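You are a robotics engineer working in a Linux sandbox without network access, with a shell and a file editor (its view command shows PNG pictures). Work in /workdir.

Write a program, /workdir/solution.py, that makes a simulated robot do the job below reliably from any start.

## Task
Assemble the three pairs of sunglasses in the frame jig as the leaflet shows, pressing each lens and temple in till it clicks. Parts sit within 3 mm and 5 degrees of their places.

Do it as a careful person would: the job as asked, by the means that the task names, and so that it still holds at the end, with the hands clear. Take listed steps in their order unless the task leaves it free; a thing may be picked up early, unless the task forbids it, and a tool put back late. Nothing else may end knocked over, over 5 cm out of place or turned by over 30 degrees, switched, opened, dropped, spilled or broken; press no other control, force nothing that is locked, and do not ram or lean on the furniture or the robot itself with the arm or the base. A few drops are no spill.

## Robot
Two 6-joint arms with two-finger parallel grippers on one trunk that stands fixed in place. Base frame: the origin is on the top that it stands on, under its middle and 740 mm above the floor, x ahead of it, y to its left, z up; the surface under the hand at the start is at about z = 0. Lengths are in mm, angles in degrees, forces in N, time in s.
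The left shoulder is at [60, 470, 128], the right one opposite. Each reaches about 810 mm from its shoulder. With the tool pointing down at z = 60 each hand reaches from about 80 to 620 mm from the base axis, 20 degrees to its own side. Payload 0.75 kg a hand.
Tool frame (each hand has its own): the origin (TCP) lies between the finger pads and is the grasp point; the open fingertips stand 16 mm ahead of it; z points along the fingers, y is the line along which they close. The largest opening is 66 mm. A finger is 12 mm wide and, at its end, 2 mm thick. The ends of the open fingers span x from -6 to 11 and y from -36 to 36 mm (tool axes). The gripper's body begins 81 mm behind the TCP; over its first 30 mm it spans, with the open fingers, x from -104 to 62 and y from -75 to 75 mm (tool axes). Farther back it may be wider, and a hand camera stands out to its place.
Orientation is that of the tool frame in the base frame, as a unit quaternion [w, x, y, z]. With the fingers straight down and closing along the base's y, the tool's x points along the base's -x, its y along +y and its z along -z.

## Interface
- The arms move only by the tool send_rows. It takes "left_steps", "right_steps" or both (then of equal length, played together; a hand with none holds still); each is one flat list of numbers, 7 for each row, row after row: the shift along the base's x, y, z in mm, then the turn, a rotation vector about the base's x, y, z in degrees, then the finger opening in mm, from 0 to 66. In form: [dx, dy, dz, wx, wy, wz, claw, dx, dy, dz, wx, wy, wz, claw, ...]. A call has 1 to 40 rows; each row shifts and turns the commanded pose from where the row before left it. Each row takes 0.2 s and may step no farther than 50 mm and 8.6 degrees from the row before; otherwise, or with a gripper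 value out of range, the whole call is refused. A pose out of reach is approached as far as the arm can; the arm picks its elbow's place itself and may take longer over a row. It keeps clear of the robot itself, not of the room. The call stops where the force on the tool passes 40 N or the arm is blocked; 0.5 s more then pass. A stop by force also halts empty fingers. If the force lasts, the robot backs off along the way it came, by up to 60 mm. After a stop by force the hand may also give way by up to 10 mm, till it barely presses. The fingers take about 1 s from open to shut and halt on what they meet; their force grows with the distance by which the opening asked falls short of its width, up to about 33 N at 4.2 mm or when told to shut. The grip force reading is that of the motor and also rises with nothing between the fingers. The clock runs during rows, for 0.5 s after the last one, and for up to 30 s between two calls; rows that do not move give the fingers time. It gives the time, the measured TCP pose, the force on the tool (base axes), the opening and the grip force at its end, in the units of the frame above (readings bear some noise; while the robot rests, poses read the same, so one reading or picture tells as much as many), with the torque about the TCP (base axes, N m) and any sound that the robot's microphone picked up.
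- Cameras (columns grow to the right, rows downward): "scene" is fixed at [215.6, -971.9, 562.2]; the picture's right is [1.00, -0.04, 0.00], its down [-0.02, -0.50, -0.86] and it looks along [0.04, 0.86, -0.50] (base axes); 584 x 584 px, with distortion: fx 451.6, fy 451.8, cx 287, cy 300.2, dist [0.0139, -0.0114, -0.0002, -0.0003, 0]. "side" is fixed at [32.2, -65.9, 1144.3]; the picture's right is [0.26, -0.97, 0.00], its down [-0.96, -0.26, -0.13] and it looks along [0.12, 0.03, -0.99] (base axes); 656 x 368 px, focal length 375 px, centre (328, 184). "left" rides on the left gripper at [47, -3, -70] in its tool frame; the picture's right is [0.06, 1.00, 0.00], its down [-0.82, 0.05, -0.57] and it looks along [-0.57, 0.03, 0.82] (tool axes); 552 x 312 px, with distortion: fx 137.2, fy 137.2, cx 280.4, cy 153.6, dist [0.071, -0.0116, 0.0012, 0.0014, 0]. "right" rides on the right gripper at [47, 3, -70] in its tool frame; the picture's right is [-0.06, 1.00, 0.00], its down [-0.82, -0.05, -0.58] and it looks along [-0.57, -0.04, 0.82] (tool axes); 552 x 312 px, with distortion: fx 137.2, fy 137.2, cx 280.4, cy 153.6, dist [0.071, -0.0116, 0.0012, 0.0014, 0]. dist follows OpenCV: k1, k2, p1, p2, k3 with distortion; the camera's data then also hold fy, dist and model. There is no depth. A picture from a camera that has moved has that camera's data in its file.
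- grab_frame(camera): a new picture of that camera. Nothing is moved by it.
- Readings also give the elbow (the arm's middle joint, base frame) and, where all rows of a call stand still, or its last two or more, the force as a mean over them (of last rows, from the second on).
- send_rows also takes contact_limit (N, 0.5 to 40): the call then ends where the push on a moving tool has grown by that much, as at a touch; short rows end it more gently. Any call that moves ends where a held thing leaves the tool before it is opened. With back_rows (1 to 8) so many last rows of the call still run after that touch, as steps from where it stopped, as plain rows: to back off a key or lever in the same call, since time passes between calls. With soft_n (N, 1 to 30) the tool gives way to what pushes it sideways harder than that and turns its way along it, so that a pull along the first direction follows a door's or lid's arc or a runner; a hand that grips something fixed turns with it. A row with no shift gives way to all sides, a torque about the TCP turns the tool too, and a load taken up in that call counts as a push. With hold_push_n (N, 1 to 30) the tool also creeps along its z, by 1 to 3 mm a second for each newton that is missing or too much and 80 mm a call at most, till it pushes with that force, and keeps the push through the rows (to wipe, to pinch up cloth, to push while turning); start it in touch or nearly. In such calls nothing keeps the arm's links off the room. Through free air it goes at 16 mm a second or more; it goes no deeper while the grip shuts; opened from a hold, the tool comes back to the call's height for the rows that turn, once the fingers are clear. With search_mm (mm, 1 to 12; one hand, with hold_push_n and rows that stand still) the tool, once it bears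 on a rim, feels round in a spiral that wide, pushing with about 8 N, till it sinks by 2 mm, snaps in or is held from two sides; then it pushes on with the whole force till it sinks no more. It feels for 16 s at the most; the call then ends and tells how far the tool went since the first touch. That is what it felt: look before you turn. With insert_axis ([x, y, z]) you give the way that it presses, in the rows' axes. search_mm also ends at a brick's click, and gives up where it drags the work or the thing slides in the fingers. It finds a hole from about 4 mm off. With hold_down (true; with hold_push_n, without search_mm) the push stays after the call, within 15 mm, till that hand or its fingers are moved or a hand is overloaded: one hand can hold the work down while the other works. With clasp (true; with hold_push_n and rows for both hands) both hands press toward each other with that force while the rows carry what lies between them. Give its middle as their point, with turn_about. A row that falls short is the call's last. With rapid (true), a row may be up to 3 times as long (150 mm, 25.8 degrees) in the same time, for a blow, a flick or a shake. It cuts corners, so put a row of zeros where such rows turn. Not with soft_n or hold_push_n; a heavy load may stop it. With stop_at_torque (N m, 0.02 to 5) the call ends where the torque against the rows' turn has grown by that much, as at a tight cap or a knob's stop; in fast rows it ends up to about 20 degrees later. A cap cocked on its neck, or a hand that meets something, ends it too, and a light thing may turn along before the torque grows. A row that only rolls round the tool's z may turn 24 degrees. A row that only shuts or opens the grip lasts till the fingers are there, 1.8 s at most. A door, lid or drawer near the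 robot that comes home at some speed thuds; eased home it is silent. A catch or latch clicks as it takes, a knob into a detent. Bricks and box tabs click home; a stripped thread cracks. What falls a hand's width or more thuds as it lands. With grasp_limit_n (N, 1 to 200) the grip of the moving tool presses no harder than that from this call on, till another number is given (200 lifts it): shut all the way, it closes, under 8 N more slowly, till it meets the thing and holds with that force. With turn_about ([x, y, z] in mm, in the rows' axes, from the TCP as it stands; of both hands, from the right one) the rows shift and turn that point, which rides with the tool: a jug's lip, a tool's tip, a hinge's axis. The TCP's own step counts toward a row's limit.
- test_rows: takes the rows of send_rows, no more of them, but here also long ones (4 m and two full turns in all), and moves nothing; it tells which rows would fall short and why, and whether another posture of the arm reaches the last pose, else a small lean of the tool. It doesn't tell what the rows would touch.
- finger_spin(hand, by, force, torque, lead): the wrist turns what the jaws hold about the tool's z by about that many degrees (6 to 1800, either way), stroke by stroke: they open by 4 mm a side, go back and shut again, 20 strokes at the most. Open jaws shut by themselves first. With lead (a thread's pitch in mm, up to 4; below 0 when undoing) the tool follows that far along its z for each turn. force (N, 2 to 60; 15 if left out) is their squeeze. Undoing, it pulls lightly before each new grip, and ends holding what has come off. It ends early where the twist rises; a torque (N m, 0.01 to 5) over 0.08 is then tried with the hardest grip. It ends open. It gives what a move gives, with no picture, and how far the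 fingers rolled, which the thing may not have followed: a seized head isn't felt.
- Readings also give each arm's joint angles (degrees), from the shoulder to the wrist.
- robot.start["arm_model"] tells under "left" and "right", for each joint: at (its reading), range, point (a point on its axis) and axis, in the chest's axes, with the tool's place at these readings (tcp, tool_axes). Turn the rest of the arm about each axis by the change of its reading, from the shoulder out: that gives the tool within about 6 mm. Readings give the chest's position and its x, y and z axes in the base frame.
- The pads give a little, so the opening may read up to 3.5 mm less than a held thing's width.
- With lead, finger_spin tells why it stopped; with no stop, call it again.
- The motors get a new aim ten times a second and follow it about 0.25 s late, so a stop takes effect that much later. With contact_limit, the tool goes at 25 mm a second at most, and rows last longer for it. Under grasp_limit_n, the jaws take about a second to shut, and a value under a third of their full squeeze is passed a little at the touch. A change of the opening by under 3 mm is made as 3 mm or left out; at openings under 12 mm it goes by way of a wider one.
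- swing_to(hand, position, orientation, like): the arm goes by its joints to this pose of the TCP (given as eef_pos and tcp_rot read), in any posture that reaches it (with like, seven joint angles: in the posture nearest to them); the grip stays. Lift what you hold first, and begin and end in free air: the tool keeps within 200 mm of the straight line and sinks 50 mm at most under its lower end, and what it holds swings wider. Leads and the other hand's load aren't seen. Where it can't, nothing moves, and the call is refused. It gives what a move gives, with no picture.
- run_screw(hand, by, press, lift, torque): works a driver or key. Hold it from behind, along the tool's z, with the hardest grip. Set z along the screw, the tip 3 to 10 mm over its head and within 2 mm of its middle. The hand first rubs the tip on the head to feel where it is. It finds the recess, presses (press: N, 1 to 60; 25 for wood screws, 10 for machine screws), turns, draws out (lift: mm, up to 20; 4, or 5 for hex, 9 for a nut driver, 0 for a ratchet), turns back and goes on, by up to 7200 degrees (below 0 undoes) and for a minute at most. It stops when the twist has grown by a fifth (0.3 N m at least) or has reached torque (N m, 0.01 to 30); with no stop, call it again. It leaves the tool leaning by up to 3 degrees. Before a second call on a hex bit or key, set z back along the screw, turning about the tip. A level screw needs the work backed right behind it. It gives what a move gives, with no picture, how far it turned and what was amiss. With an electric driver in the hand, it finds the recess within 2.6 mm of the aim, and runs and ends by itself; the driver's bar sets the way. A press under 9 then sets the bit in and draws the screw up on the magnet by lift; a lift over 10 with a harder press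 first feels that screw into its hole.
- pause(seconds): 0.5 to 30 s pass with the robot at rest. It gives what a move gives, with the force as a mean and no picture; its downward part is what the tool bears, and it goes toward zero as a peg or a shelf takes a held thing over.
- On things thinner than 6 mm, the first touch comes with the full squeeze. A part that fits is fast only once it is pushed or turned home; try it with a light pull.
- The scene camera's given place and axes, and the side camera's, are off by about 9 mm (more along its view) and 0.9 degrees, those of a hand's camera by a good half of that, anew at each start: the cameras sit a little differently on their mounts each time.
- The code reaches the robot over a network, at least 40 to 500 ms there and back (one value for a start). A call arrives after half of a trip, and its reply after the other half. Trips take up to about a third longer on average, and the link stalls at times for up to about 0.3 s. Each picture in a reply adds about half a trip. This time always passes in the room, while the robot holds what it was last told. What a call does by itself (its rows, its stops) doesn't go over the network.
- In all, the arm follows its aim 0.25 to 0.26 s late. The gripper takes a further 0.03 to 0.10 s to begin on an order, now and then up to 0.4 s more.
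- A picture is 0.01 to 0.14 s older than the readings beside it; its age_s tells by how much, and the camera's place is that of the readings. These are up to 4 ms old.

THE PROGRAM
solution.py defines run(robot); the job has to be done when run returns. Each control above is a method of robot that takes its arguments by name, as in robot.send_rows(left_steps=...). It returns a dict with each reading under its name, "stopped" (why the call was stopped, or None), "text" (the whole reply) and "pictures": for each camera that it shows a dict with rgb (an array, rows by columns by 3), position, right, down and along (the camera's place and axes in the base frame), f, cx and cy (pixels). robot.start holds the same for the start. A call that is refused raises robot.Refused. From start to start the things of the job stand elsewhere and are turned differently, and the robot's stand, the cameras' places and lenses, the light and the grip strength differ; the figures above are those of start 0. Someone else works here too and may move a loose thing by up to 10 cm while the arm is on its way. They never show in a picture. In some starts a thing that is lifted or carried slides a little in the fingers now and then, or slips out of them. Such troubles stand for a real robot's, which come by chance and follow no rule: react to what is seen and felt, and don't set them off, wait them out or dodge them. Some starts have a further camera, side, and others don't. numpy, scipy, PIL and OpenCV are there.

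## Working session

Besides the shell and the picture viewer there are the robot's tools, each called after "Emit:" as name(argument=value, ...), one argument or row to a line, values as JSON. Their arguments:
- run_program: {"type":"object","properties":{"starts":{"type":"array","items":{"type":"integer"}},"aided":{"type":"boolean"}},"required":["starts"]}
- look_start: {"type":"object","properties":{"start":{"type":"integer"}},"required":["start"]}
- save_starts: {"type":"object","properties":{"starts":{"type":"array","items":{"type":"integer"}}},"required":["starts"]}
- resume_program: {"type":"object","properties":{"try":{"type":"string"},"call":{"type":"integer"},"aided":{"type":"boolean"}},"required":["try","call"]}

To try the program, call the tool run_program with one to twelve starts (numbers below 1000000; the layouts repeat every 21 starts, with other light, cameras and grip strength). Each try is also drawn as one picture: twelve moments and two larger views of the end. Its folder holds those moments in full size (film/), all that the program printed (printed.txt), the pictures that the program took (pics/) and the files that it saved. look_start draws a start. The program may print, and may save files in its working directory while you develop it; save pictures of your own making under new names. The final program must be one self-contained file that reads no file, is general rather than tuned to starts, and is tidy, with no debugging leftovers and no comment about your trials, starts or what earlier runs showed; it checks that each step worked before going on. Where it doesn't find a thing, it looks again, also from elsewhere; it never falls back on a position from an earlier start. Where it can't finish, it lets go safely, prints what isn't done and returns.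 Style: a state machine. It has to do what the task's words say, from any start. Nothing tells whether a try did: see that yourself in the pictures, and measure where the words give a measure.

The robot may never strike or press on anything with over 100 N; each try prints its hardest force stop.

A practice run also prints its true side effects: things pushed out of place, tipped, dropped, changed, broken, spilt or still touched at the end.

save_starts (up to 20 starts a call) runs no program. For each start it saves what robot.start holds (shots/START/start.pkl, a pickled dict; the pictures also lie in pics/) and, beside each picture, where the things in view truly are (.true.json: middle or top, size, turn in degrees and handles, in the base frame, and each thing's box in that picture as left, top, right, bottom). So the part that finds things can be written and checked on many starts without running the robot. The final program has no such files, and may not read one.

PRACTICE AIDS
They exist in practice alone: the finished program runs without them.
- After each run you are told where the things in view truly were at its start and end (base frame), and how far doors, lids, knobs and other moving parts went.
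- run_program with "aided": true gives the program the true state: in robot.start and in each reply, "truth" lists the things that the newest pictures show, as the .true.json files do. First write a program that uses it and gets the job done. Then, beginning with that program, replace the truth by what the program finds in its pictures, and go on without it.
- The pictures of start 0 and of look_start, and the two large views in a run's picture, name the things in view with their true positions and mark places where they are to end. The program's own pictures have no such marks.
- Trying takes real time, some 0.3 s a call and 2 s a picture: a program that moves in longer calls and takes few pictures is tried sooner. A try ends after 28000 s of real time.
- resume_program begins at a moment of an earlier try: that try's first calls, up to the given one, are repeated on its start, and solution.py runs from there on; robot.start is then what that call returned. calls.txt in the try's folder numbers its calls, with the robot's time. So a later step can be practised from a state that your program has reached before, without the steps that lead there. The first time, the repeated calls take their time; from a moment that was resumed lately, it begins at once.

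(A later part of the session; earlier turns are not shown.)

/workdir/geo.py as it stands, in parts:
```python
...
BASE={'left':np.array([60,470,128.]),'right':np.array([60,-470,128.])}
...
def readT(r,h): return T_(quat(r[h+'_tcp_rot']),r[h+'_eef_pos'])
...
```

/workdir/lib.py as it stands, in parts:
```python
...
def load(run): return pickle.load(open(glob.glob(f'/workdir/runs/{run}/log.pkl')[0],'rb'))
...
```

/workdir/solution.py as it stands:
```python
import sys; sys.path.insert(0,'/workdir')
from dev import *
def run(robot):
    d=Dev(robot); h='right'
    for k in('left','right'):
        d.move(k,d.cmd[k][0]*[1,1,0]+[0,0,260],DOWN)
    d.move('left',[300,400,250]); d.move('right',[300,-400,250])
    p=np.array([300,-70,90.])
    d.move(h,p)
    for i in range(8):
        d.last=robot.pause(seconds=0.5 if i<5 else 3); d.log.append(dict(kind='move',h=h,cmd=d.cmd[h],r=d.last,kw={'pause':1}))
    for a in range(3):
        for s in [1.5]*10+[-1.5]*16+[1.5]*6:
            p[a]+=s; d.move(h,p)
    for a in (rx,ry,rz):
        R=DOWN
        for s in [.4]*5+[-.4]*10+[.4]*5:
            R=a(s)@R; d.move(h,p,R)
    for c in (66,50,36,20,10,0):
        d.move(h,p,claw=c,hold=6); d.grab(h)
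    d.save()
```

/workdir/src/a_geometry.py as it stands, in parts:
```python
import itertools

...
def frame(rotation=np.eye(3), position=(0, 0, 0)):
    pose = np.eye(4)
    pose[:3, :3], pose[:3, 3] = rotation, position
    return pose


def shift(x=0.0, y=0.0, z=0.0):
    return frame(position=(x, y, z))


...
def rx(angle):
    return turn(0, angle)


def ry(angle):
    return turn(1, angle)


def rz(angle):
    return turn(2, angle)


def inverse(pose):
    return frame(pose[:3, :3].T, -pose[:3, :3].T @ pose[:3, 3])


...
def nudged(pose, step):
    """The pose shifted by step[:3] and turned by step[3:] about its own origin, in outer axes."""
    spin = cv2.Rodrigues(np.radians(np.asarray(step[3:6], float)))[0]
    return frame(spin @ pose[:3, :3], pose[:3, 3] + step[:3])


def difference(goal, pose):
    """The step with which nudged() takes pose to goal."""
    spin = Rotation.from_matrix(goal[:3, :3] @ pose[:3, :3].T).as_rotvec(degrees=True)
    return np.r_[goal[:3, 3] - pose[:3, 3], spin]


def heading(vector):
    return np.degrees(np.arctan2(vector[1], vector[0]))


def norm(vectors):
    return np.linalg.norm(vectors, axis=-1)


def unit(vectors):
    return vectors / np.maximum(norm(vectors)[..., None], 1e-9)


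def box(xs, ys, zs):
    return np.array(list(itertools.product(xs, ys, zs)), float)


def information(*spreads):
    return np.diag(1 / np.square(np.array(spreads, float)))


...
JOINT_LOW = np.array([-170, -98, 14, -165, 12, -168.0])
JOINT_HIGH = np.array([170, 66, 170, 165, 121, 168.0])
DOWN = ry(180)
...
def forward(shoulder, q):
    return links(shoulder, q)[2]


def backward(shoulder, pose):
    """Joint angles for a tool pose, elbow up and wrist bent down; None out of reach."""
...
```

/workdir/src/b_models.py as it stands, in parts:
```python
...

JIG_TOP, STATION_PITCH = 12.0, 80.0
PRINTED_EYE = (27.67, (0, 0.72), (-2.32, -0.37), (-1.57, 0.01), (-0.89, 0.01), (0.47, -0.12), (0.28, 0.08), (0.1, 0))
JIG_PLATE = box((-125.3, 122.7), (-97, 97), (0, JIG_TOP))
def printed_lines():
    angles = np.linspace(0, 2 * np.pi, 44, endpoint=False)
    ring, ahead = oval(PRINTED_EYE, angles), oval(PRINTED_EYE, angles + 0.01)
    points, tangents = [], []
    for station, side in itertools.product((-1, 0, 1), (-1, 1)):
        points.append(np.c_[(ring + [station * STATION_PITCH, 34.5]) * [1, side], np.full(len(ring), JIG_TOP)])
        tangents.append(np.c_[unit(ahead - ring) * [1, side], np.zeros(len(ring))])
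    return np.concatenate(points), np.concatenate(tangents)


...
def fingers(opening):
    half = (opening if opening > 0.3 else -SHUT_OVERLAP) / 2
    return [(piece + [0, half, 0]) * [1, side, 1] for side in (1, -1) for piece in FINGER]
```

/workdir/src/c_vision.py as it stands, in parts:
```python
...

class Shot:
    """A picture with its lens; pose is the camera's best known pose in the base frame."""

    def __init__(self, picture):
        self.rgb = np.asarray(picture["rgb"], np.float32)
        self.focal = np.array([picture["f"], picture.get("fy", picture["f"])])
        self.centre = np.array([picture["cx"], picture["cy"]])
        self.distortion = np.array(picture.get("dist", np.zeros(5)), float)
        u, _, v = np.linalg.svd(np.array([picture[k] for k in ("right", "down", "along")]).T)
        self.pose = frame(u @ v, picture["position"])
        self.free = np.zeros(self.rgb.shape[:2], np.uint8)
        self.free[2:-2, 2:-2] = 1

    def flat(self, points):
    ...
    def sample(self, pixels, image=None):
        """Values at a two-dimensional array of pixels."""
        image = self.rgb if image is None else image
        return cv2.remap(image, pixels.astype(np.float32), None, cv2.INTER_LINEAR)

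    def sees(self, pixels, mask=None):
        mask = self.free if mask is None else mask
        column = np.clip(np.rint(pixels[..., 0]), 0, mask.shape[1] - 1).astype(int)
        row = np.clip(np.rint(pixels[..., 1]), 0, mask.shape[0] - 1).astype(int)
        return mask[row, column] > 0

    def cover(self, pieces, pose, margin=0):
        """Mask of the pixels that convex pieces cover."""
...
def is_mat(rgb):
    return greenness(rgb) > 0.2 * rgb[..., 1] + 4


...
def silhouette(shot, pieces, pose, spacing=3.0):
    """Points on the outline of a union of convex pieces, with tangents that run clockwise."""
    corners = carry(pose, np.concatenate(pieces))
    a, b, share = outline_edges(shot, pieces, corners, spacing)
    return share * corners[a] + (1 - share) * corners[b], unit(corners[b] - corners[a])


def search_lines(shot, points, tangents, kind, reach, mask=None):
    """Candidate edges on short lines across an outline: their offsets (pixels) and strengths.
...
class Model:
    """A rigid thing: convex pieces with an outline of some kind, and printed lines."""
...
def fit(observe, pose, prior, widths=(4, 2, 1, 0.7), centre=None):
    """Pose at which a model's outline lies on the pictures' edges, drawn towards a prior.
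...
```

```bash
cd /workdir; cat >> src/a_geometry.py <<'E'


def jacobian(shoulder, q):
    """Shift (mm) and turn (degrees) of the tool for a degree of each joint."""
    pose = forward(shoulder, q)
    return np.array([difference(forward(shoulder, q + 0.001 * step), pose) for step in np.eye(6)]).T / 0.001


def between(start, goal, count):
    """Poses evenly spaced on the straight way, the goal included."""
    step = difference(goal, start)
    return [nudged(start, step * k / count) for k in range(1, count + 1)]


def steps_needed(start, goal, length, angle):
    step = difference(goal, start)
    return int(np.ceil(max(norm(step[:3]) / length, norm(step[3:]) / angle, 1e-6)))
E
cat >> src/c_vision.py <<'E'


# ---------------------------------------------------------------- searching in views from above

class Chart:
    """A level grid of cells on which pictures are laid out as if seen from straight above."""

    def __init__(self, xs, ys, cell):
        self.cell = cell
        self.grid = np.stack(np.meshgrid(np.arange(*xs, cell), np.arange(*ys, cell), indexing="ij"), -1)

    def view(self, shot, height, image=None):
        """The picture's values at the cells, and which cells it shows."""
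        pixels = shot.pixels(np.dstack([self.grid, np.full(self.grid.shape[:2], height)]))
        return shot.sample(pixels, image), shot.sees(pixels)

    def sweep(self, layers, stamps, yaws):
        """Best score and its yaw at each cell; each layer has a stamp of points and weights."""
        best, best_yaw = np.full(self.grid.shape[:2], -np.inf), np.zeros(self.grid.shape[:2])
        for yaw in yaws:
            total = 0
            for layer, (points, weights) in zip(layers, stamps):
                cells = np.rint(points @ rz(yaw)[:2, :2].T / self.cell).astype(int)
                reach = np.abs(cells).max(0)
                kernel = np.zeros(2 * reach + 1, np.float32)
                np.add.at(kernel, tuple((cells + reach).T), weights)
                total = total + cv2.filter2D(np.float32(layer), -1, kernel, borderType=cv2.BORDER_CONSTANT)
            best, best_yaw = np.maximum(best, total), np.where(total > best, yaw, best_yaw)
        return best, best_yaw

    def peaks(self, score, yaw, count, apart):
        """The highest peaks, each as its score and a pose on the mat."""
        size = 2 * int(apart / self.cell) + 1
        rows, columns = np.nonzero(score >= cv2.dilate(score, np.ones((size, size), np.uint8)))
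        order = np.argsort(-score[rows, columns])[:count]
        return [(score[r, c], shift(*self.grid[r, c]) @ rz(yaw[r, c])) for r, c in zip(rows[order], columns[order])]


def edge_stamp(corners, band):
    """Stamp of a rectangle: plus just inside its edges, minus just outside."""
    low, high = corners[:, :2].min(0), corners[:, :2].max(0)
    points = box(*[np.arange(a - band, b + band, 1.5) for a, b in zip(low, high)], [0])[:, :2]
    depth = np.minimum(points - low, high - points).min(1)
    rim = np.abs(depth) < band
    return points[rim], np.sign(depth[rim]) / rim.sum()


def paleness(rgb):
    """1 on the white and grey fixtures, -1 on the mat, 0 on the rest."""
    mat = is_mat(rgb)
    return np.where(mat, -1.0, (rgb.min(-1) > 100) * 1.0)


def find_fingers(shot, opening):
    """Coarse shift of the fingers from their nominal place before the camera, by the edges of their tips."""
    points, tangents = silhouette(shot, fingers(opening), np.eye(4), 2.5)
    near_tip = (points[:, 2] > -12) | ((points[:, 0] < -2) & (points[:, 2] > -25))
    points, tangents = points[near_tip], tangents[near_tip]
    across = 1.3 * unit(np.cross(tangents, points - shot.pose[:3, 3]))
    level = np.log(cv2.GaussianBlur(shot.rgb[..., 1], None, 1.2) + 10)
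    sideways = np.arange(-16, 16.1, 1.6)
    shifts = box(sideways, sideways, np.arange(-30, 30.1, 2.0)) @ shot.pose[:3, :3].T
    moved = points + shifts[:, None]
    contrast = shot.sample(shot.pixels(moved + across), level) - shot.sample(shot.pixels(moved - across), level)
    return shift(*shifts[np.clip(contrast, -0.4, 0.4).sum(1).argmax()])


def fit_fingers(shots, pose):
    """Pose of the fingers in pictures whose poses are given in the tool's frame."""
    def observe(pose, reach):
        groups = []
        for shot in shots:
            points, tangents = silhouette(shot, fingers(shot.opening), pose, 4.0)
            blade = points[:, 2] - pose[2, 3] > -53
            groups.append(search_lines(shot, points[blade], tangents[blade], "dark", reach))
        return [(*group, 1.0) for group in groups if group is not None]
    return fit(observe, pose, information(5, 5, 5, 0.6, 0.6, 0.6), (5, 4, 3, 2, 1, 0.7, 0.7), np.eye(4))


def find_jig(shot):
    """Fit of the jig in a picture whose pose is given in the base frame."""
    chart = Chart((80, 680), (-400, 400), 3.0)
    rgb, seen = chart.view(shot, JIG_TOP + 3)
    blue = (rgb[..., 2] - rgb[..., 0] > 0.35 * rgb[..., 2] + 5) & (rgb[..., 2] > 1.1 * rgb[..., 1])
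    seats = np.concatenate([box(station + np.arange(-1, 24, 3), side * np.arange(66, 79, 3), [0])[:, :2]
                            for station in STATIONS for side in (-1, 1)])
    score, yaw = chart.sweep([paleness(rgb) * seen, blue & seen],
                             [edge_stamp(JIG_PLATE, 12), (seats, 1.5 / len(seats))], np.arange(-24, 25, 2))
    fits = [fit(lambda pose, reach: JIG.observe(shot, pose, reach), guess,
                information(20, 20, 15, 3, 3, 4), (4, 3, 2, 1.5, 1, 0.7))
            for _, guess in chart.peaks(score, yaw, 2, 30)]
    return max(fits, key=lambda found: found.score * (found.count > 150))


JIG = Model([JIG_PLATE], "pale", printed_lines(), 6.0)
E
sed -i 's/^JIG_TOP, STATION_PITCH = 12.0, 80.0/JIG_TOP, STATIONS = 12.0, (80.0, 0.0, -80.0)/; s/for station, side in itertools.product((-1, 0, 1), (-1, 1)):/for station, side in itertools.product(STATIONS, (-1, 1)):/; s/ring + \[station \* STATION_PITCH, 34.5\]/ring + [station, 34.5]/' src/b_models.py
cat > src/d_arm.py <<'E'
# ---------------------------------------------------------------- an arm

class Setback(Exception):
    """A step did not go as planned and has to be tried anew."""


FRICTION_BAND = np.array([0.16, 0.92, 0.58, 0.25, 0.32, 0.26])
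JOINT_STIFFNESS = np.radians([43.0, 265.0, 227.0, 78.0, 37.0, 10.4])
OPEN = 66.0


class Arm:
    """One arm with its camera. Poses are true ones in the jig's frame, joints are as they are read."""

    def __init__(self, robot, side):
        self.robot, self.side, self.sign = robot, side, 1 if side == "left" else -1
        start = robot.start
        self.shoulder = np.add(start["chest position"], start["arm_model"][side]["point"][1])
        self.mount, self.offsets = np.eye(4), np.zeros(6)
        self.claw, self.lead = OPEN, np.array([0, -0.4, -0.7, 0, 0, 0.0])
        self.note(start)
        self.command = self.read_pose
        self.read_camera = self.camera = inverse(self.read_pose) @ Shot(start["pictures"][side]).pose

    def note(self, reply):
        w, x, y, z = reply[self.side + "_tcp_rot"]
        self.read_pose = frame(Rotation.from_quat([x, y, z, w]).as_matrix(), reply[self.side + "_eef_pos"])
        self.q = backward(self.shoulder, self.read_pose)
        self.opening, self.force = reply[self.side + "_grip_width"], np.array(reply[self.side + "_force"])
        self.reply = reply

    def place(self, q):
        return self.mount @ forward(self.shoulder, q + self.offsets)

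    @property
    def pose(self):
        return self.place(self.q)

    def joints(self, pose):
        """Joints for a pose; None where it is out of reach."""
        q = backward(self.shoulder, inverse(self.mount) @ pose)
        if q is None or (q < JOINT_LOW).any() or (q > JOINT_HIGH).any():
            return None
        return q - self.offsets

    def play(self, aims, **options):
        """Sends one row for each joint aim; tells whether all of them ran."""
        for first in range(0, len(aims), 40):
            rows = []
            for aim in aims[first:first + 40]:
                goal = forward(self.shoulder, aim)
                rows += [*difference(goal, self.command), self.claw]
                self.command = goal
            self.note(self.robot.send_rows(**{self.side + "_steps": [float(v) for v in rows]}, **options))
            if self.reply["stopped"]:
                self.command = self.read_pose
                return False
        return True

    def paced(self, aims, length=45.0, angle=8.2):
        """The aims with as many between them as the limits of a row ask for."""
        rows, last = [], backward(self.shoulder, self.command)
        for aim in aims:
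            ways = [forward(self.shoulder, q) for q in np.linspace(last, aim, 9)]
            longest = np.max([(norm(step[:3]) / length, norm(step[3:]) / angle)
                              for step in map(difference, ways[1:], ways)])
            rows += list(np.linspace(last, aim, int(8 * longest) + 2)[1:])
            last = aim
        return rows

    def travel(self, *waypoints, claw=None):
        """A quick move by the joints through free air."""
        self.claw = self.claw if claw is None else claw
        aims = [q + self.lead for q in waypoints]
        if not self.play(self.paced(aims + aims[-1:])):
            raise Setback(f"the {self.side} arm was stopped on its way")

    def glide(self, goal, pace=6.0, claw=None, **options):
        """A straight move in which each joint's aim leads it by its friction; tells whether it got through."""
        self.claw = self.claw if claw is None else claw
        path = [self.q] + [self.joints(p) for p in between(self.pose, goal, steps_needed(self.pose, goal, pace, pace / 2))]
        if any(q is None for q in path):
            raise Setback(f"the {self.side} arm cannot reach that far")
        ways = np.clip(np.diff(path, axis=0) * (len(path) - 1) / 0.04, -1, 1)
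        aims = [q + self.lead + way * FRICTION_BAND for q, way in zip(path, [ways[0], *ways])]
        if not self.play(self.paced(aims + 2 * aims[-1:] + [path[-1] + self.lead]), **options):
            return False
        self.miss = path[-1] - self.q
        return True

    def look(self):
        """A picture with the fingers masked out."""
        shot = Shot(self.robot.grab_frame(camera=self.side)["pictures"][self.side])
        self.q = shot.q = backward(self.shoulder, shot.pose @ inverse(self.read_camera))
        shot.opening, shot.tool = self.opening, self.pose
        shot.pose = shot.tool @ self.camera
        shot.free &= 1 - shot.cover(fingers(self.opening), shot.tool, 2)
        return shot

    def viewpoint(self, target, distance, yaw, tilt=0.0, lean=0.0):
        """Tool pose from which the camera has a clear sight of a point."""
        return shift(*target) @ rz(yaw) @ DOWN @ ry(-tilt) @ rx(lean) @ shift(0.1 * distance - 47, 0, 70 - distance)
E
cat > src/e_calibration.py <<'E'
# ---------------------------------------------------------------- calibration on the fingers and the jig

def in_tool_frame(arm, shot):
    bare = copy.copy(shot)
    bare.pose, bare.free = arm.read_camera, whole(shot.rgb)
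    return bare


def calibrate_camera(arm, shots):
    """Finds where the camera truly sits on the hand."""
    shots = [in_tool_frame(arm, shot) for shot in shots]
    found = fit_fingers(shots, find_fingers(shots[0], shots[0].opening))
    if found.score > 0.6:
        arm.camera = inverse(found.pose) @ arm.read_camera
    return found.score > 0.6


def sighting(shot, found):
    """What a fit of the jig tells: the joints, the jig's pose before the camera, and its weight."""
    spread = np.linalg.inv(found.certainty + 1e-6 * np.eye(6)) + np.diag([0.15, 0.15, 0.15, 0.04, 0.04, 0.04]) ** 2
    axes = np.kron(np.eye(2), found.pose[:3, :3])
    return shot.q, inverse(shot.pose) @ found.pose, np.linalg.cholesky(np.linalg.inv(spread)).T @ axes


def calibrate_joints(arm, sightings):
    """Finds the arm's place beside the jig and the zero of its joints."""
    q, seen, _ = sightings[0]
    first = forward(arm.shoulder, q) @ arm.camera @ seen
    spreads = np.array([50, 50, 1.0, 20, 0.4, 0.4, 1.5, 1.5, 1.5])

    def mount(x):
        return inverse(shift(first[0, 3] + x[0], first[1, 3] + x[1], x[2]) @ rz(heading(first[:3, 0]) + x[3]))

    def misses(x):
        jigs = [mount(x) @ forward(arm.shoulder, q + np.r_[0, x[4:]]) @ arm.camera @ seen for q, seen, _ in sightings]
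        return np.concatenate([s[2] @ difference(jig, np.eye(4)) for s, jig in zip(sightings, jigs)] + [x / spreads])

    x = least_squares(misses, np.zeros(9), loss="soft_l1", f_scale=2.0).x
    arm.mount, arm.offsets = mount(x), np.r_[0, x[4:]]
    return np.sqrt(np.mean(misses(x) ** 2))
E
python - <<'E'
s=open('/workdir/src/c_vision.py').read()
s=s.replace('''        self.free = np.zeros(self.rgb.shape[:2], np.uint8)
        self.free[2:-2, 2:-2] = 1
''','''        self.free = whole(self.rgb)
''').replace('''class Shot:''','''def whole(image):
    """Mask of all of a picture but its border."""
    return np.pad(np.ones((image.shape[0] - 4, image.shape[1] - 4), np.uint8), 2)


class Shot:''')
open('/workdir/src/c_vision.py','w').write(s)
s=open('/workdir/src/a_geometry.py').read().replace('import itertools','import copy\nimport itertools',1); open('/workdir/src/a_geometry.py','w').write(s)
E
cat > harness.py <<'E'
"""dev only: logging wrapper; exec'd after the sources"""
import pickle,time,os
np.set_printoptions(precision=2,suppress=True,linewidth=200)
LOG=[]
class Spy:
    def __init__(s,robot,n=0): s.r=robot; s.start=robot.start; s.Refused=robot.Refused; s.n=n; s.truth=robot.start.get('truth'); s.t=robot.start.get('t',0)
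    def __getattr__(s,k):
        f=getattr(s.r,k)
        def g(**kw):
            r=f(**kw); s.n+=1; s.t=r.get('t',s.t)
            if r.get('truth'): s.truth=r['truth']
            if k!='grab_frame': LOG.append(dict(kind=k,n=s.n,kw=kw,r={a:b for a,b in r.items() if a!='pictures'}))
            extra=[l for l in r.get('text','').split('\n') if not l.startswith(('t:','left','right','chest'))]
            if k!='grab_frame' and (r.get('stopped') or extra): print(f'   [{s.n} t={s.t}]',r.get('stopped'),'|'.join(extra)[:400])
            return r
        return g
_look=Arm.look
def look(self,*a,**k):
    shot=_look(self,*a,**k); shot.n=self.robot.n
    LOG.append(dict(kind='shot',n=self.robot.n,side=self.side,shot=shot,truth=self.robot.truth)); return shot
Arm.look=look
def pack(s):
    d=dict(s.__dict__); d['rgb']=d['rgb'].astype(np.uint8); return d
def dump():
    pickle.dump([dict(e,shot=pack(e['shot'])) if e['kind']=='shot' else e for e in LOG],open('log.pkl','wb'))
E
cat >> lib.py <<'E'
def unpack(d):
    s=Shot.__new__(Shot); s.__dict__.update(d); s.rgb=s.rgb.astype(np.float32); return s
def shots(run):
    out=[]
    for e in load(run):
        if e['kind']=='shot': s=unpack(e['shot']); s.side=e['side']; s.truth=e['truth']; s.n=e['n']; out.append(s)
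    return out
E
cat > mk.py <<'E'
"""mk.py [probe.py]: dev build of solution.py; 'final' = sources only"""
import sys,glob
src='\n\n'.join(open(f).read() for f in sorted(glob.glob('/workdir/src/*.py')))
if sys.argv[1:]!=['final']:
    src+='\n\n'+open('/workdir/harness.py').read()
    for f in sys.argv[1:]: src+='\n\n'+open(f).read()
compile(src,'solution.py','exec'); open('/workdir/solution.py','w').write(src)
E
cat > p_common.py <<'E'
def park(arm):
    up=arm.pose.copy(); up[2,3]=max(up[2,3],240)
    home=backward(arm.shoulder,shift(290,arm.sign*430,250)@DOWN)
    q=arm.joints(up)
    arm.travel(*([q] if q is not None and arm.pose[2,3]<200 else []),home)
def calibrate(arm):
    s=-arm.sign
    shots=[arm.look()]; print('cam',calibrate_camera(arm,shots),difference(arm.camera,arm.read_camera))
    arm.travel(arm.joints(arm.viewpoint((350,0,0),330,s*60,12)))
    shot=arm.look(); f=find_jig(shot); print('jig',f.score,f.count,difference(f.pose,np.eye(4)))
    S=[sighting(shot,f)]; calibrate_joints(arm,S); shots.append(shot)
    for target,d,yaw,tilt,lean,claw in (((0,0,12),210,110,18,0,45),((0,30,12),200,90,55,0,25),((30,0,12),200,45,35,0,66),((0,-20,12),200,-10,30,0,35),((-50,-20,12),190,10,0,12,15),((-20,0,12),170,70,10,0,66)):
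        q=arm.joints(arm.viewpoint(np.multiply(target,(1,s,1)),d,s*yaw,tilt,s*lean)); print(q)
        if q is None: continue
        arm.travel(q,claw=claw); shot=arm.look(); shots.append(shot)
        f=fit(lambda T,r:JIG.observe(shot,T,r),np.eye(4),information(8,8,8,2,2,2),(4,3,2,1,.7,.7))
        if f.score>.55: S.append(sighting(shot,f))
        chi=calibrate_joints(arm,S); print(round(f.score,2),f.count,difference(f.pose,np.eye(4)),'chi',round(chi,2),arm.offsets,difference(inverse(arm.mount),np.eye(4)),'lead',backward(arm.shoulder,arm.command)-arm.q)
    print('cam',calibrate_camera(arm,shots),difference(arm.camera,arm.read_camera),calibrate_joints(arm,S),arm.offsets,difference(inverse(arm.mount),np.eye(4)))
E
cat > p1.py <<'E'
def run(robot):
  robot=Spy(robot); L,R=Arm(robot,'left'),Arm(robot,'right')
  try:
    park(L); park(R); calibrate(L); park(L); calibrate(R)
    truth={t['name']:t for t in robot.start['truth']}
    # positioning
    rng=np.random.default_rng(0)
    for base in (shift(0,-40,70)@rz(90)@DOWN@ry(-20),shift(80,60,75)@rz(90)@DOWN@ry(-60)):
        R.travel(R.joints(shift(0,0,40)@base),claw=0)
        for d in [(0,0,0)]*3+[tuple(v) for v in rng.normal(0,1,(6,3))]+[(0,0,-10),(0,0,-10),(0,0,0),(0,0,0),(8,0,0),(8,0,0),(0,8,0),(0,8,0)]:
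            goal=shift(*d)@base; q0=R.q; R.glide(goal); print(np.array(d),'err',difference(R.pose,goal),'move',R.q+R.miss-q0,'miss',R.miss)
            R.lead=R.lead+0.6*R.miss
        print('lead',R.lead); q=R.q; time.sleep(2); R.look(); print('creep',R.q-q)
    # stiffness on the jig
    base=shift(0,0,12+16.9)@rz(60)@DOWN@ry(-10)
    R.travel(R.joints(shift(0,0,50)@base)); R.glide(shift(0,0,5)@base); R.lead=R.lead+.6*R.miss; R.glide(shift(0,0,5)@base)
    for z in (3,2,1,0,-1,-2,-3):
        R.glide(shift(0,0,z)@base); print(z,difference(R.pose,base),R.force,R.miss)
    J=jacobian(R.shoulder,R.q); q0=R.q
    for F in (0,5,10,15,20,25,30,20,10,0):
        R.play(R.paced([q0+R.lead+np.degrees(J[:3].T@[0,0,-F]/1000)/JOINT_STIFFNESS]*4)); print(F,difference(R.pose,base),R.reply.get('right_mean force'),R.reply['right_ft_torque'],backward(R.shoulder,R.command)-R.q-R.lead)
        shot=R.look(); f=fit(lambda T,r:JIG.observe(shot,T,r),np.eye(4),information(3,3,3,1,1,1),(4,3,2,1,.7,.7)); print('    jig seen',round(f.score,2),difference(f.pose,np.eye(4)))
    R.glide(shift(0,0,60)@base,pace=15)
  finally: dump()
E
python mk.py p_common.py p1.py; python - <<'E'
from lib import *
class Rb: start=pickle.load(open('shots/5/start.pkl','rb'))
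a=Arm(Rb,'right'); a.mount=shift(-355,-20); s=1
for target,d,yaw,tilt,lean,claw in (((0,0,0),330,60,12,0,0),((0,0,12),210,110,18,0,45),((0,30,12),200,90,55,0,25),((30,0,12),200,45,35,0,66),((0,-20,12),200,-10,30,0,35),((-50,-20,12),190,10,0,12,15),((-20,0,12),170,70,10,0,66)):
    T=a.viewpoint(target,d,yaw,tilt,lean); print(T[:3,3],T[:3,2],a.joints(T))
E
```

```text
[-20.18 -34.96 257.23] [ 0.1   0.18 -0.98] [58.77 31.3  39.3   0.26 97.41 -1.17]
[  6.34 -17.42 153.18] [-0.11  0.29 -0.95] [ 52.12  36.12  52.26  15.32  82.1  -58.72]
[ -0.   -61.   108.68] [ 0.    0.82 -0.57] [  41.97   18.11  106.64   75.37   39.01 -103.95]
[ -7.09 -37.09 133.98] [ 0.41  0.41 -0.82] [ 60.91  16.54  93.06 -15.01  37.4   25.17]
[-40.99 -12.77 138.08] [ 0.49 -0.09 -0.87] [ 72.53  34.65  60.97 -30.09  81.41  86.34]
[-26.76   9.43 129.38] [ 0.04 -0.2  -0.98] None
[-15.83  11.44 115.69] [ 0.06  0.16 -0.98] [60.31 40.28 50.75  1.71 79.11 -9.87]
```

```bash
cd /workdir; sed -i 's/((-50,-20,12),190,10,0,12,15)/((-50,-30,12),190,10,0,-12,15)/' p_common.py; python mk.py p_common.py p1.py
```

```text
(no output)
```

Emit:
run_program(
  starts=[7],
  aided=true,
)

```text
start 7: the program ran to its end; ended at 196 s after 102 calls; force stops 1, the hardest at 40 N; side effects: none; picture: runs/007_start7/film.png
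truly, at the start (base frame, mm): black sunglass front middle [320.0, 26.0, 18.0], turned 41.0 degrees; brown sunglass front middle [430.0, 201.0, 24.0], turned 114.0 degrees; red sunglass front middle [208.0, 217.0, 15.0], turned -30.0 degrees; green left-hand lens middle [419.0, -127.0, 25.0], turned -90.0 degrees; green right-hand lens middle [419.0, -201.0, 25.0], turned -90.0 degrees; orange left-hand lens middle [267.0, -127.0, 25.0], turned -90.0 degrees; orange right-hand lens middle [267.0, -201.0, 25.0], turned -90.0 degrees; grey left-hand lens middle [343.0, -127.0, 25.0], turned -90.0 degrees; grey right-hand lens middle [343.0, -201.0, 25.0], turned -90.0 degrees; black left-hand plug-in temple middle [515.0, -259.0, 4.0], turned 166.0 degrees; black right-hand plug-in temple middle [436.0, -417.0, 3.0], turned 38.0 degrees; brown left-hand plug-in temple middle [195.0, -76.0, 8.0], turned -58.0 degrees; brown right-hand plug-in temple middle [541.0, -322.0, 4.0], turned 177.0 degrees; red left-hand plug-in temple middle [212.0, -417.0, 4.0], turned -175.0 degrees; red right-hand plug-in temple middle [113.0, -227.0, 3.0], turned 2.0 degrees; temple holder middle [375.0, -322.0, 17.0], turned -90.0 degrees
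truly, at the end (base frame, mm): black sunglass front middle [319.0, 31.0, 18.0], turned 38.0 degrees; brown sunglass front middle [430.0, 201.0, 24.0], turned 114.0 degrees; red sunglass front middle [208.0, 217.0, 15.0], turned -30.0 degrees; green left-hand lens middle [419.0, -127.0, 25.0], turned -90.0 degrees; green right-hand lens middle [419.0, -201.0, 25.0], turned -90.0 degrees; orange left-hand lens middle [267.0, -127.0, 25.0], turned -90.0 degrees; orange right-hand lens middle [267.0, -201.0, 25.0], turned -90.0 degrees; grey left-hand lens middle [343.0, -127.0, 25.0], turned -90.0 degrees; grey right-hand lens middle [343.0, -201.0, 25.0], turned -90.0 degrees; black left-hand plug-in temple middle [515.0, -259.0, 4.0], turned 166.0 degrees; black right-hand plug-in temple middle [436.0, -417.0, 3.0], turned 38.0 degrees; brown left-hand plug-in temple middle [195.0, -76.0, 8.0], turned -58.0 degrees; brown right-hand plug-in temple middle [541.0, -322.0, 4.0], turned 177.0 degrees; red left-hand plug-in temple middle [212.0, -417.0, 4.0], turned -175.0 degrees; red right-hand plug-in temple middle [113.0, -227.0, 3.0], turned 2.0 degrees; lens rest middle [344.0, -164.0, 12.0], turned -90.0 degrees
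.8 -2.7 -1. ] [-0.1   0.3   0.01  0.11  0.35 -0.22]
-3 [ 0.26  1.73  1.07  0.69 -0.43 -0.09] [4.3 7.2 3.2] [-0.08  0.5  -0.22  0.06  0.53 -0.19]
0 [ 0.36  1.72  1.16  0.64 -0.59 -0.  ] [1.09, 1.02, 0.85] [-0.19, 0.13, 0.0] [-0.04  0.02 -0.03  0.17  0.05 -0.01]
    jig seen 0.84 [-0.45  0.37 -0.15 -0.07  0.05  0.05]
5 [ 0.46  2.12  1.06  0.79 -0.63 -0.  ] [5.28, 8.42, 5.19] [-0.06, 0.07, 0.01] [-0.04  0.66  0.31  0.13  0.56  0.01]
    jig seen 0.84 [-0.39  0.36 -0.35 -0.08  0.07  0.05]
10 [ 0.46  2.12  1.06  0.79 -0.63 -0.  ] [3.96, 6.01, 6.46] [0.3, -0.14, 0.02] [-0.04  1.29  0.73  0.13  0.87  0.01]
    jig seen 0.84 [-0.4   0.29 -0.3  -0.08  0.08  0.05]
15 [ 0.27  2.01  0.95  0.91 -0.83 -0.02] [8.08, 11.69, 10.79] [0.15, -0.16, -0.01] [-0.09  2.09  0.75  0.28  1.58 -0.1 ]
    jig seen 0.84 [-0.42  0.52 -0.2   0.01  0.05  0.08]
20 [ 0.06  1.71  0.96  0.69 -0.69 -0.01] [3.88, 5.77, 11.89] [0.39, -0.29, -0.01] [-0.09  2.61  1.4   0.27  1.51 -0.09]
    jig seen 0.84 [-0.68  0.46 -0.41 -0.03  0.09  0.06]
25 [-0.14  1.61  0.86  0.69 -0.69 -0.01] [12.21, 19.77, 18.91] [0.0, 0.1, 0.0] [-0.11  3.27  1.72  0.28  1.87 -0.1 ]
    jig seen 0.83 [-0.71  0.51 -0.41  0.02  0.08  0.07]
   [94 t=185.2] stopped in row 3 (right hand): the force on the tool passed its limit at 40 N (the readings are from after the stop); the commanded pose is now the measured one stops so far: 1, the hardest at 40 N|stopped in row 3 (right hand): the force on the tool passed its limit at 40 N (the readings are from after the stop); the commanded pose is now the measured one
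30 [ 1.85 -0.48  1.06  0.61 -0.75 -0.12] [15.26, 27.28, 23.96] [0.19, -0.17, 0.02] [-0.24  0.5   1.01  0.69 -0.11 -0.53]
    jig seen 0.84 [-0.3   0.07 -0.14 -0.16  0.1   0.03]
   [96 t=187.7] None stops so far: 1, the hardest at 40 N
20 [ 0.26  0.    0.96  0.25 -0.81 -0.3 ] [1.12, -1.76, 7.54] [0.3, -0.2, 0.0] [-0.12  2.68  1.3   0.69  1.21 -0.53]
    jig seen 0.84 [-0.52  0.48 -0.19 -0.1   0.08  0.06]
   [98 t=190.2] None stops so far: 1, the hardest at 40 N
10 [-2.34  0.7   0.78 -0.09 -0.48 -0.18] [-3.94, -8.76, 0.61] [-0.06, -0.03, 0.01] [-0.35  1.25  0.84  0.58 -0.05 -0.61]
    jig seen 0.83 [-0.4   0.37 -0.31  0.06  0.03  0.09]
   [100 t=192.6] None stops so far: 1, the hardest at 40 N
0 [-0.52  6.41  7.12  0.99 -1.18 -0.13] [-3.29, -5.93, -1.59] [-0.24, 0.08, 0.04] [-0.51  0.02  1.08  0.66 -0.46 -0.73]
    jig seen 0.82 [-0.26  0.19 -0.16  0.13  0.01  0.07]
   [102 t=195.9] None stops so far: 1, the hardest at 40 N
```

```bash
cd /workdir; head -80 runs/007_start7/printed.txt | cut -c1-220
```

```text
cam True [-0.67 -0.67  0.88 -0.15  0.04 -0.54]
jig 0.6312364676143175 312 [353.75  10.52   3.03  -1.45   0.04  -1.34]
[-49.16  28.34  65.21 -16.99  77.18  64.2 ]
0.72 301 [ 0.14 -0.26 -1.4  -0.53 -0.87  0.18] chi 0.66 [ 0.   -0.03  0.21  0.71  1.18 -2.07] [351.71  22.5   -0.4    0.     0.     0.93] lead [-0.44 -0.79  2.93  0.92 -3.68  0.44]
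[-37.75  13.2  114.31 -78.29  39.72 111.45]
0.72 337 [-0.1  -0.77 -0.27 -0.08  0.64 -0.15] chi 0.83 [ 0.    0.12  0.05  0.76  1.11 -1.41] [353.2   21.58  -1.02   0.     0.     0.34] lead [-0.72 -1.68  1.09 -2.18 -2.83  2.39]
[-58.31  10.08 102.47  13.32  32.74 -21.61]
0.65 250 [ 0.08 -0.99  0.51 -0.36  0.09 -0.26] chi 0.91 [ 0.   -0.06  0.38  0.69  1.12 -1.15] [351.89  22.52  -1.28   0.     0.     0.1 ] lead [-1.05 -0.86 -0.62  3.77 -0.46 -3.85]
[-71.38  25.72  75.99  30.05  74.23 -87.59]
0.74 289 [-0.11 -0.23  0.07 -0.11  0.6  -0.18] chi 1.1 [ 0.   -0.07  0.36  0.69  1.13 -1.12] [352.02  22.41  -1.14   0.     0.     0.01] lead [-0.1   1.59 -1.85 -0.1   1.2  -0.19]
[-51.8   20.58  81.48 -10.2   68.71 -38.01]
0.75 212 [-0.51  0.    0.42  0.25  0.42 -0.11] chi 1.16 [ 0.   -0.06  0.32  0.7   1.15 -1.18] [352.06  22.3   -0.86   0.     0.     0.05] lead [-0.11 -0.89 -0.23  0.27 -0.11  0.14]
[-58.23  30.83  67.23  -2.83  70.76  13.38]
0.87 300 [-0.01 -0.04  0.17 -0.16  0.02  0.02] chi 1.1 [ 0.   -0.02  0.29  0.71  1.15 -1.17] [352.14  22.25  -1.01   0.     0.     0.04] lead [-0.72  0.5   0.01  1.79 -1.21 -0.75]
cam True [-0.33 -0.59  0.35 -0.08 -0.13 -0.52] 0.9239261892496531 [ 0.    0.15  0.16  0.73  1.22 -1.04] [352.22  22.09  -1.17   0.     0.    -0.12]
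cam True [ 2.6  -3.44  0.36  0.2  -0.26  0.23]
jig 0.8236989649830967 329 [359.28  23.7    1.35  -0.27  -0.94   1.21]
[ 52.66  37.34  49.94  14.52  83.08 -59.37]
0.87 311 [-0.6   0.08 -0.95  0.59 -0.86 -0.3 ] chi 0.83 [ 0.    0.15 -0.1   1.27  0.63  1.14] [347.96  25.4   -0.48   0.     0.     0.28] lead [ 0.01  0.1  -0.58 -0.86 -0.53 -0.26]
[  43.12   17.89  107.     74.59   37.64 -105.08]
0.85 357 [ 3.93 -0.81  1.74  0.5  -0.02 -0.67] chi 1.62 [ 0.   -0.16  0.33  0.7   0.57  1.48] [350.14  21.74  -0.36   0.     0.    -0.17] lead [-0.16 -1.53 -0.18 -0.25 -0.8  -0.05]
[ 61.66  16.57  93.02 -16.54  36.9   25.12]
0.87 256 [ 0.44 -0.29  0.23 -0.19  0.05 -0.07] chi 1.51 [ 0.   -0.07  0.2   0.72  0.56  1.5 ] [350.76  22.27  -0.24   0.     0.    -0.21] lead [ 0.2  -1.63 -1.   -0.12  0.41  0.16]
[ 73.07  35.04  60.27 -30.83  81.37  85.4 ]
0.85 294 [-0.55 -0.97 -0.3   0.03  0.37  0.03] chi 1.66 [ 0.   -0.19  0.29  0.66  0.53  1.6 ] [350.68  21.84   0.25   0.     0.    -0.27] lead [-0.14  0.42 -1.05  0.37  0.07  0.06]
[55.16 27.67 70.14  8.08 73.13 41.98]
0.87 224 [ 0.55 -0.68 -0.62 -0.48  0.21  0.12] chi 1.78 [ 0.   -0.35  0.47  0.71  0.5   1.51] [350.32  21.21   0.49   0.     0.    -0.16] lead [-0.4  -1.78 -0.31  0.73  0.28 -0.7 ]
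[ 60.82  40.23  50.92   0.88  78.35 -10.69]
0.91 311 [-0.33  0.73  0.14  0.09 -0.05  0.04] chi 1.76 [ 0.   -0.25  0.37  0.68  0.52  1.52] [350.51  21.59   0.2    0.     0.    -0.15] lead [ 0.15  0.64 -1.32 -0.46  0.5  -0.06]
cam True [ 2.67 -3.81  0.37  0.02 -0.31  0.1 ] 1.5369754261512394 [ 0.   -0.16  0.29  0.65  0.55  1.45] [350.56  21.9   -0.08   0.     0.     0.09]
[0 0 0] err [-1.29  0.41 -2.19  0.34  0.87  0.26] move [ 0.07  0.99  4.16  0.31 -6.3  -1.49] miss [ 0.23 -0.29 -0.04 -1.21 -0.13  0.92]
[0 0 0] err [ 2.72  1.69  1.05  0.25  0.06 -0.3 ] move [ 0.23 -0.29 -0.04 -1.21 -0.13  0.92] miss [ 0.18 -0.37  0.79 -0.15 -0.23 -0.13]
[0 0 0] err [ 0.01 -1.72 -3.83 -0.32  0.19  0.3 ] move [ 0.18 -0.37  0.79 -0.15 -0.23 -0.13] miss [ 0.14 -0.25 -0.27 -0.1   0.04  0.51]
[ 0.13 -0.13  0.64] err [-0.12  0.41 -0.08 -0.09  0.36 -0.16] move [ 0.12 -0.3  -0.32 -0.11  0.14  0.52] miss [ 0.03 -0.2   0.35 -0.15 -0.41 -0.19]
[ 0.1  -0.54  0.36] err [-1.6  -2.1  -1.91 -0.15  0.02  0.35] move [ 0.   -0.25  0.48 -0.13 -0.49 -0.24] miss [ 0.01  0.25 -0.77 -0.09  0.3   0.49]
[ 1.3   0.95 -0.7 ] err [ 0.72  1.93  6.23  0.5  -0.22 -0.09] move [ 0.    0.68 -1.29 -0.1   0.39  0.51] miss [-0.03  0.35  0.55 -0.05 -0.33 -0.2 ]
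[-1.27 -0.62  0.04] err [-1.22 -2.02 -4.18 -0.49  0.24 -0.03] move [ 0.1  -0.23  1.38 -0.04 -0.61 -0.13] miss [-0.01 -0.14 -0.5   0.11  0.11 -0.06]
[-2.33 -0.22 -1.25] err [ 0.95  0.98  0.58  0.32 -0.02 -0.32] move [ 0.12 -0.11 -0.29  0.12 -0.15  0.01] miss [ 0.05 -0.03  0.09 -0.17  0.25 -0.16]
[-0.73 -0.54 -0.32] err [ 0.45  1.61  3.04  0.25 -0.37  0.28] move [-0.12  0.04 -0.21 -0.16  0.52 -0.28] miss [-0.1   0.12  0.36  0.13 -0.08  0.13]
[  0   0 -10] err [-1.37 -1.03  0.47  0.17  0.27 -0.11] move [-0.13  0.97  0.88  0.39 -1.4  -0.34] miss [ 0.05  0.32 -0.5  -0.38  0.13  0.12]
[  0   0 -10] err [ 0.54  0.25  1.34 -0.07 -0.35  0.11] move [ 0.05  0.32 -0.5  -0.38  0.13  0.12] miss [-0.08  0.09  0.14  0.39 -0.04 -0.14]
[0 0 0] err [ 0.42  1.37 -3.14 -0.09  0.17 -0.04] move [-0.08 -0.62 -0.69  0.11  1.44  0.35] miss [-0.03 -0.56  0.35 -0.08  0.05 -0.03]
[0 0 0] err [-0.7  -2.23 -5.02 -0.82  0.36  0.24] move [-0.03 -0.56  0.35 -0.08  0.05 -0.03] miss [ 0.04 -0.44 -0.08  0.23 -0.39  0.12]
[8 0 0] err [ 1.8   1.03  5.43  0.69 -0.36 -0.2 ] move [-0.71  0.49 -1.66  0.34  0.42 -0.51] miss [ 0.12  0.44  0.17 -0.17  0.16  0.02]
[8 0 0] err [-0.71 -1.98 -0.13 -0.24  0.23 -0.35] move [ 0.12  0.44  0.17 -0.17  0.16  0.02] miss [ 0.05  0.24 -0.37  0.08 -0.11 -0.37]
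[0 8 0] err [ 1.75  1.35  2.31  0.58 -0.52  0.18] move [ 1.37  0.52 -0.87 -0.35 -0.23  1.16] miss [ 0.06  0.16  0.05 -0.09  0.49  0.42]
[0 8 0] err [-1.36 -0.55  0.85 -0.08  0.13  0.22] move [ 0.06  0.16  0.05 -0.09  0.49  0.42] miss [-0.05  0.18 -0.13 -0.08 -0.24  0.15]
lead [ 0.4  -0.49 -0.59 -1.07 -0.25  0.97]
creep [ 0.1  -0.15 -0.04  0.06  0.02  0.03]
[0 0 0] err [-3.33 -0.25 -3.76 -0.51  0.53  0.39] move [-0.43  3.8   1.95  6.43 -2.44 -8.23] miss [-0.14 -0.12 -0.23  0.42 -0.35 -0.45]
[0 0 0] err [-1.43  0.15 -0.76 -0.1   0.05  0.59] move [-0.14 -0.12 -0.23  0.42 -0.35 -0.45] miss [ 0.01 -0.15  0.2   0.24 -0.55  0.04]
[0 0 0] err [-0.42 -0.44 -3.07 -0.1   0.31 -0.2 ] move [ 0.01 -0.15  0.2   0.24 -0.55  0.04] miss [-0.02 -0.14 -0.3  -0.36  0.18  0.16]
[ 0.41  1.04 -0.13] err [-0.15  1.1   1.14  0.04 -0.06  0.15] move [ 0.03  0.08 -0.71 -0.56  0.2   0.45] miss [-0.06 -0.09  0.38  0.28 -0.14 -0.3 ]
[ 1.37 -0.67  0.35] err [-0.79 -0.18 -3.2  -0.1  -0.01  0.36] move [-0.27 -0.24  0.58  0.32  0.02 -0.46] miss [ 0.02 -0.3  -0.02 -0.19 -0.22  0.55]
[ 0.9   0.09 -0.74] err [ 2.37  0.66  1.44  0.16 -0.21 -0.41] move [ 0.12 -0.16 -0.07 -0.08 -0.33  0.45] miss [ 0.03 -0.08  0.36  0.05  0.34 -0.21]
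[-0.92 -0.46  0.22] err [-3.09 -0.88 -8.25 -0.43  0.9   0.22] move [ 0.13 -0.51  0.98  0.28  0.19 -0.46] miss [-0.05 -0.5  -0.48 -0.41 -0.27  0.22]
[-1.01 -0.21 -0.16] err [ 0.69 -0.33 -3.51 -0.17  0.02 -0.19] move [-0.03 -0.45 -0.52 -0.38 -0.3   0.19] miss [ 0.02 -0.29 -0.07 -0.16  0.26  0.24]
[0.54 0.21 0.36] err [-0.28 -0.07 -0.04 -0.1   0.01  0.  ] move [-0.07 -0.06 -0.63 -0.54  0.44  0.68] miss [-0.03  0.04 -0.03  0.18  0.01 -0.17]
[  0   0 -10] err [-0.4  -0.14  7.56  0.34 -0.14  0.1 ] move [-0.    0.89  0.51  1.75 -0.44 -2.2 ] miss [ 0.03  0.76 -0.11  0.22 -0.26 -0.38]
[  0   0 -10] err [ 1.73  1.27  3.06  0.39 -0.52 -0.22] move [ 0.03  0.76 -0.11  0.22 -0.26 -0.38] miss [-0.03  0.07  0.26 -0.29  0.35  0.35]
[0 0 0] err [-0.21  0.46 -6.25 -0.21  0.48 -0.01] move [-0.03 -0.85 -0.05 -1.7   0.74  2.18] miss [-0.02 -0.72  0.21 -0.23 -0.05  0.05]
[0 0 0] err [-1.63 -1.34 -5.17 -0.5   0.33  0.08] move [-0.02 -0.72  0.21 -0.23 -0.05  0.05] miss [-0.03 -0.15 -0.47  0.09  0.    0.04]
[8 0 0] err [ 0.62  0.54  9.98  0.37 -0.54  0.18] move [-0.64  1.01 -2.73 -1.14  0.9   1.34] miss [ 0.02  0.75  0.39  0.67 -0.3  -0.63]
[8 0 0] err [-0.54 -1.24 -0.19 -0.03  0.11 -0.31] move [ 0.02  0.75  0.39  0.67 -0.3  -0.63] miss [-0.01  0.36 -0.72 -0.36  0.35  0.24]
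[0 8 0] err [ 1.86  1.62  3.04  0.24 -0.48 -0.08] move [ 1.2   0.38 -0.76 -0.36 -0.69  0.86] miss [-0.03 -0.1   0.66  0.26  0.14 -0.18]
[0 8 0] err [-1.24  0.22  0.09  0.02  0.28  0.54] move [-0.03 -0.1   0.66  0.26  0.14 -0.18] miss [ 0.05 -0.16  0.31  0.15 -0.71 -0.15]
lead [ 0.26 -0.99 -0.38 -0.73 -0.98  0.62]
creep [ 0.14 -0.42  0.76  0.67 -0.53 -0.75]
3 [-1.57 -1.97  2.3   0.04 -0.01 -0.14] [-2.7 -5.  -1. ] [-0.04  0.55 -1.17  0.02  0.65 -0.19]
2 [ 0.44  0.14  4.78  0.48 -0.29 -0.08] [-5.2 -8.9 -1.3] [ 0.02  0.52 -0.47  0.02  0.52 -0.06]
1 [-0.36  1.24  4.68  0.66 -0.19  0.19] [-3.1 -6.  -0.4] [-0.02  0.53 -0.34 -0.22  0.47  0.23]
0 [ 1.06  1.33  3.66  0.81 -0.61 -0.35] [4.8 5.6 1.4] [-0.04  0.6  -0.52  0.2   0.93 -0.45]
-1 [ 0.55  1.53  3.36  0.74 -0.53  0.01] [1.  1.6 0.9] [-0.06  0.59 -0.35  0.1   0.66 -0.08]
-2 [ 0.35  1.83  1.28  0.53 -0.39 -0.09] [-1.8 -2.7 -1. ] [-0.1   0.3   0.01  0.11  0.35 -0.22]
-3 [ 0.26  1.73  1.07  0.69 -0.43 -0.09] [4.3 7.2 3.2] [-0.08  0.5  -0.22  0.06  0.53 -0.19]
0 [ 0.36  1.72  1.16  0.64 -0.59 -0.  ] [1.09, 1.02, 0.85] [-0.19, 0.13, 0.0] [-0.04  0.02 -0.03  0.17  0.05 -0.01]
    jig seen 0.84 [-0.45  0.37 -0.15 -0.07  0.05  0.05]
5 [ 0.46  2.12  1.06  0.79 -0.63 -0.  ] [5.28, 8.42, 5.19] [-0.06, 0.07, 0.01] [-0.04  0.66  0.31  0.13  0.56  0.01]
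    jig seen 0.84 [-0.39  0.36 -0.35 -0.08  0.07  0.05]
10 [ 0.46  2.12  1.06  0.79 -0.63 -0.  ] [3.96, 6.01, 6.46] [0.3, -0.14, 0.02] [-0.04  1.29  0.73  0.13  0.87  0.01]
```

```bash
cd /workdir; cat > t7.py <<'E'
from lib import *
from geo import readT,BASE
import sys
def sequence(run,h):
    A=load(run); st=pickle.load(open(f"shots/{run.split('start')[1]}/start.pkl",'rb')); c=readT(st,h); seq=[]
    for e in A:
        if e['kind']!='send_rows' or h+'_steps' not in e['kw']: continue
        aims=[]
        for row in np.reshape(e['kw'][h+'_steps'],(-1,7)): c=nudged(c,row[:6]); aims.append(backward(BASE[h],c))
        if e['r']['stopped']: break
        seq.append((np.array(aims),backward(BASE[h],readT(e['r'],h)),e['r']))
    return seq
def sim(seq,j,m,b,tau,creep):
    out=[]; q=seq[0][1][j]; last=seq[0][0][-1][j]
    for aims,qm,r in seq[1:]:
        a=np.interp(np.arange(1,2*len(aims)+1)/2,np.arange(len(aims)+1),np.r_[last,aims[:,j]]); a=np.r_[[last]*5,a,[a[-1]]*3]
        for v in a:
            e=v-m-q; q+=(e-np.clip(e,-b,b))*(1-np.exp(-.1/tau))+np.clip(e,-b,b)*creep*.1
        out.append(qm[j]-q); q=qm[j]; last=aims[-1,j]
    return np.array(out)
if __name__=='__main__':
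    S=sequence('007_start7','right'); print(len(S))
    for seg in (S[9:26],S[27:44]):
        for j in range(6):
            r=min((least_squares(lambda x:sim(seg,j,x[0],x[1],x[2],x[3]),[m0,FRICTION_BAND[j]*.7,.1,.05],bounds=([-3,0,.01,0],[3,3,1,3])) for m0 in (-.7,0,.5)),key=lambda r:r.cost)
            print(j,r.x,r.fun.std().round(3),r.fun)
E
python t7.py
```

```text
60
0 [0.35 0.26 0.02 0.42] 0.047 [ 0.03 -0.02  0.01 -0.01  0.03  0.04 -0.    0.06 -0.04  0.09  0.07  0.02 -0.1  -0.02 -0.06  0.  ]
1 [-0.79  1.16  0.37  0.02] 0.1 [ 0.1  -0.    0.08 -0.25  0.09 -0.07 -0.06 -0.1  -0.02 -0.03  0.02  0.17  0.03  0.07  0.03 -0.13]
2 [-0.49  0.37  0.06  1.01] 0.192 [-0.32 -0.18 -0.21  0.27 -0.16  0.13  0.28 -0.04  0.16  0.26 -0.03 -0.26 -0.02 -0.02  0.23 -0.08]
3 [-1.07  0.16  0.01  0.99] 0.101 [-0.1  -0.05  0.06  0.09  0.1  -0.03 -0.02 -0.01  0.22 -0.13 -0.09 -0.15 -0.09 -0.03  0.09  0.13]
4 [-0.28  0.14  0.31  0.36] 0.134 [ 0.16  0.01  0.19 -0.07  0.2   0.14 -0.03 -0.05 -0.09 -0.17 -0.11  0.17 -0.12  0.04 -0.24 -0.02]
5 [0.81 0.09 0.14 0.73] 0.175 [ 0.31 -0.09  0.14 -0.26 -0.03  0.11  0.14  0.05 -0.02  0.01 -0.02  0.    0.04  0.27 -0.31 -0.29]
0 [0.27 0.15 0.1  0.28] 0.029 [-0.04 -0.01  0.03 -0.01 -0.07 -0.   -0.01  0.04 -0.03  0.02  0.02  0.04  0.02  0.01  0.04 -0.03]
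1 [-1.22  1.36  0.07  0.05] 0.073 [ 0.01 -0.01  0.01  0.07 -0.05  0.04 -0.01 -0.03 -0.1   0.14  0.07 -0.07 -0.06 -0.12  0.12  0.07]
2 [-0.63  0.93  0.02  1.4 ] 0.214 [ 0.06  0.11 -0.13 -0.14 -0.22  0.12  0.23  0.17  0.04  0.08 -0.03  0.13 -0.16  0.45 -0.24 -0.47]
3 [-0.92  0.25  0.3   0.94] 0.247 [-0.36  0.08 -0.31 -0.03 -0.06  0.27  0.31  0.04 -0.03  0.23  0.32  0.24 -0.46  0.19 -0.17 -0.28]
4 [-0.78  0.19  0.13  1.09] 0.186 [ 0.34 -0.07 -0.08  0.15 -0.12  0.06 -0.07 -0.2   0.28 -0.17 -0.21  0.01  0.08 -0.17 -0.18  0.36]
5 [0.86 0.23 0.01 0.  ] 0.245 [ 0.15 -0.12  0.3  -0.3   0.07 -0.17 -0.38 -0.12  0.25 -0.25 -0.22 -0.24  0.41 -0.02  0.19  0.33]
```

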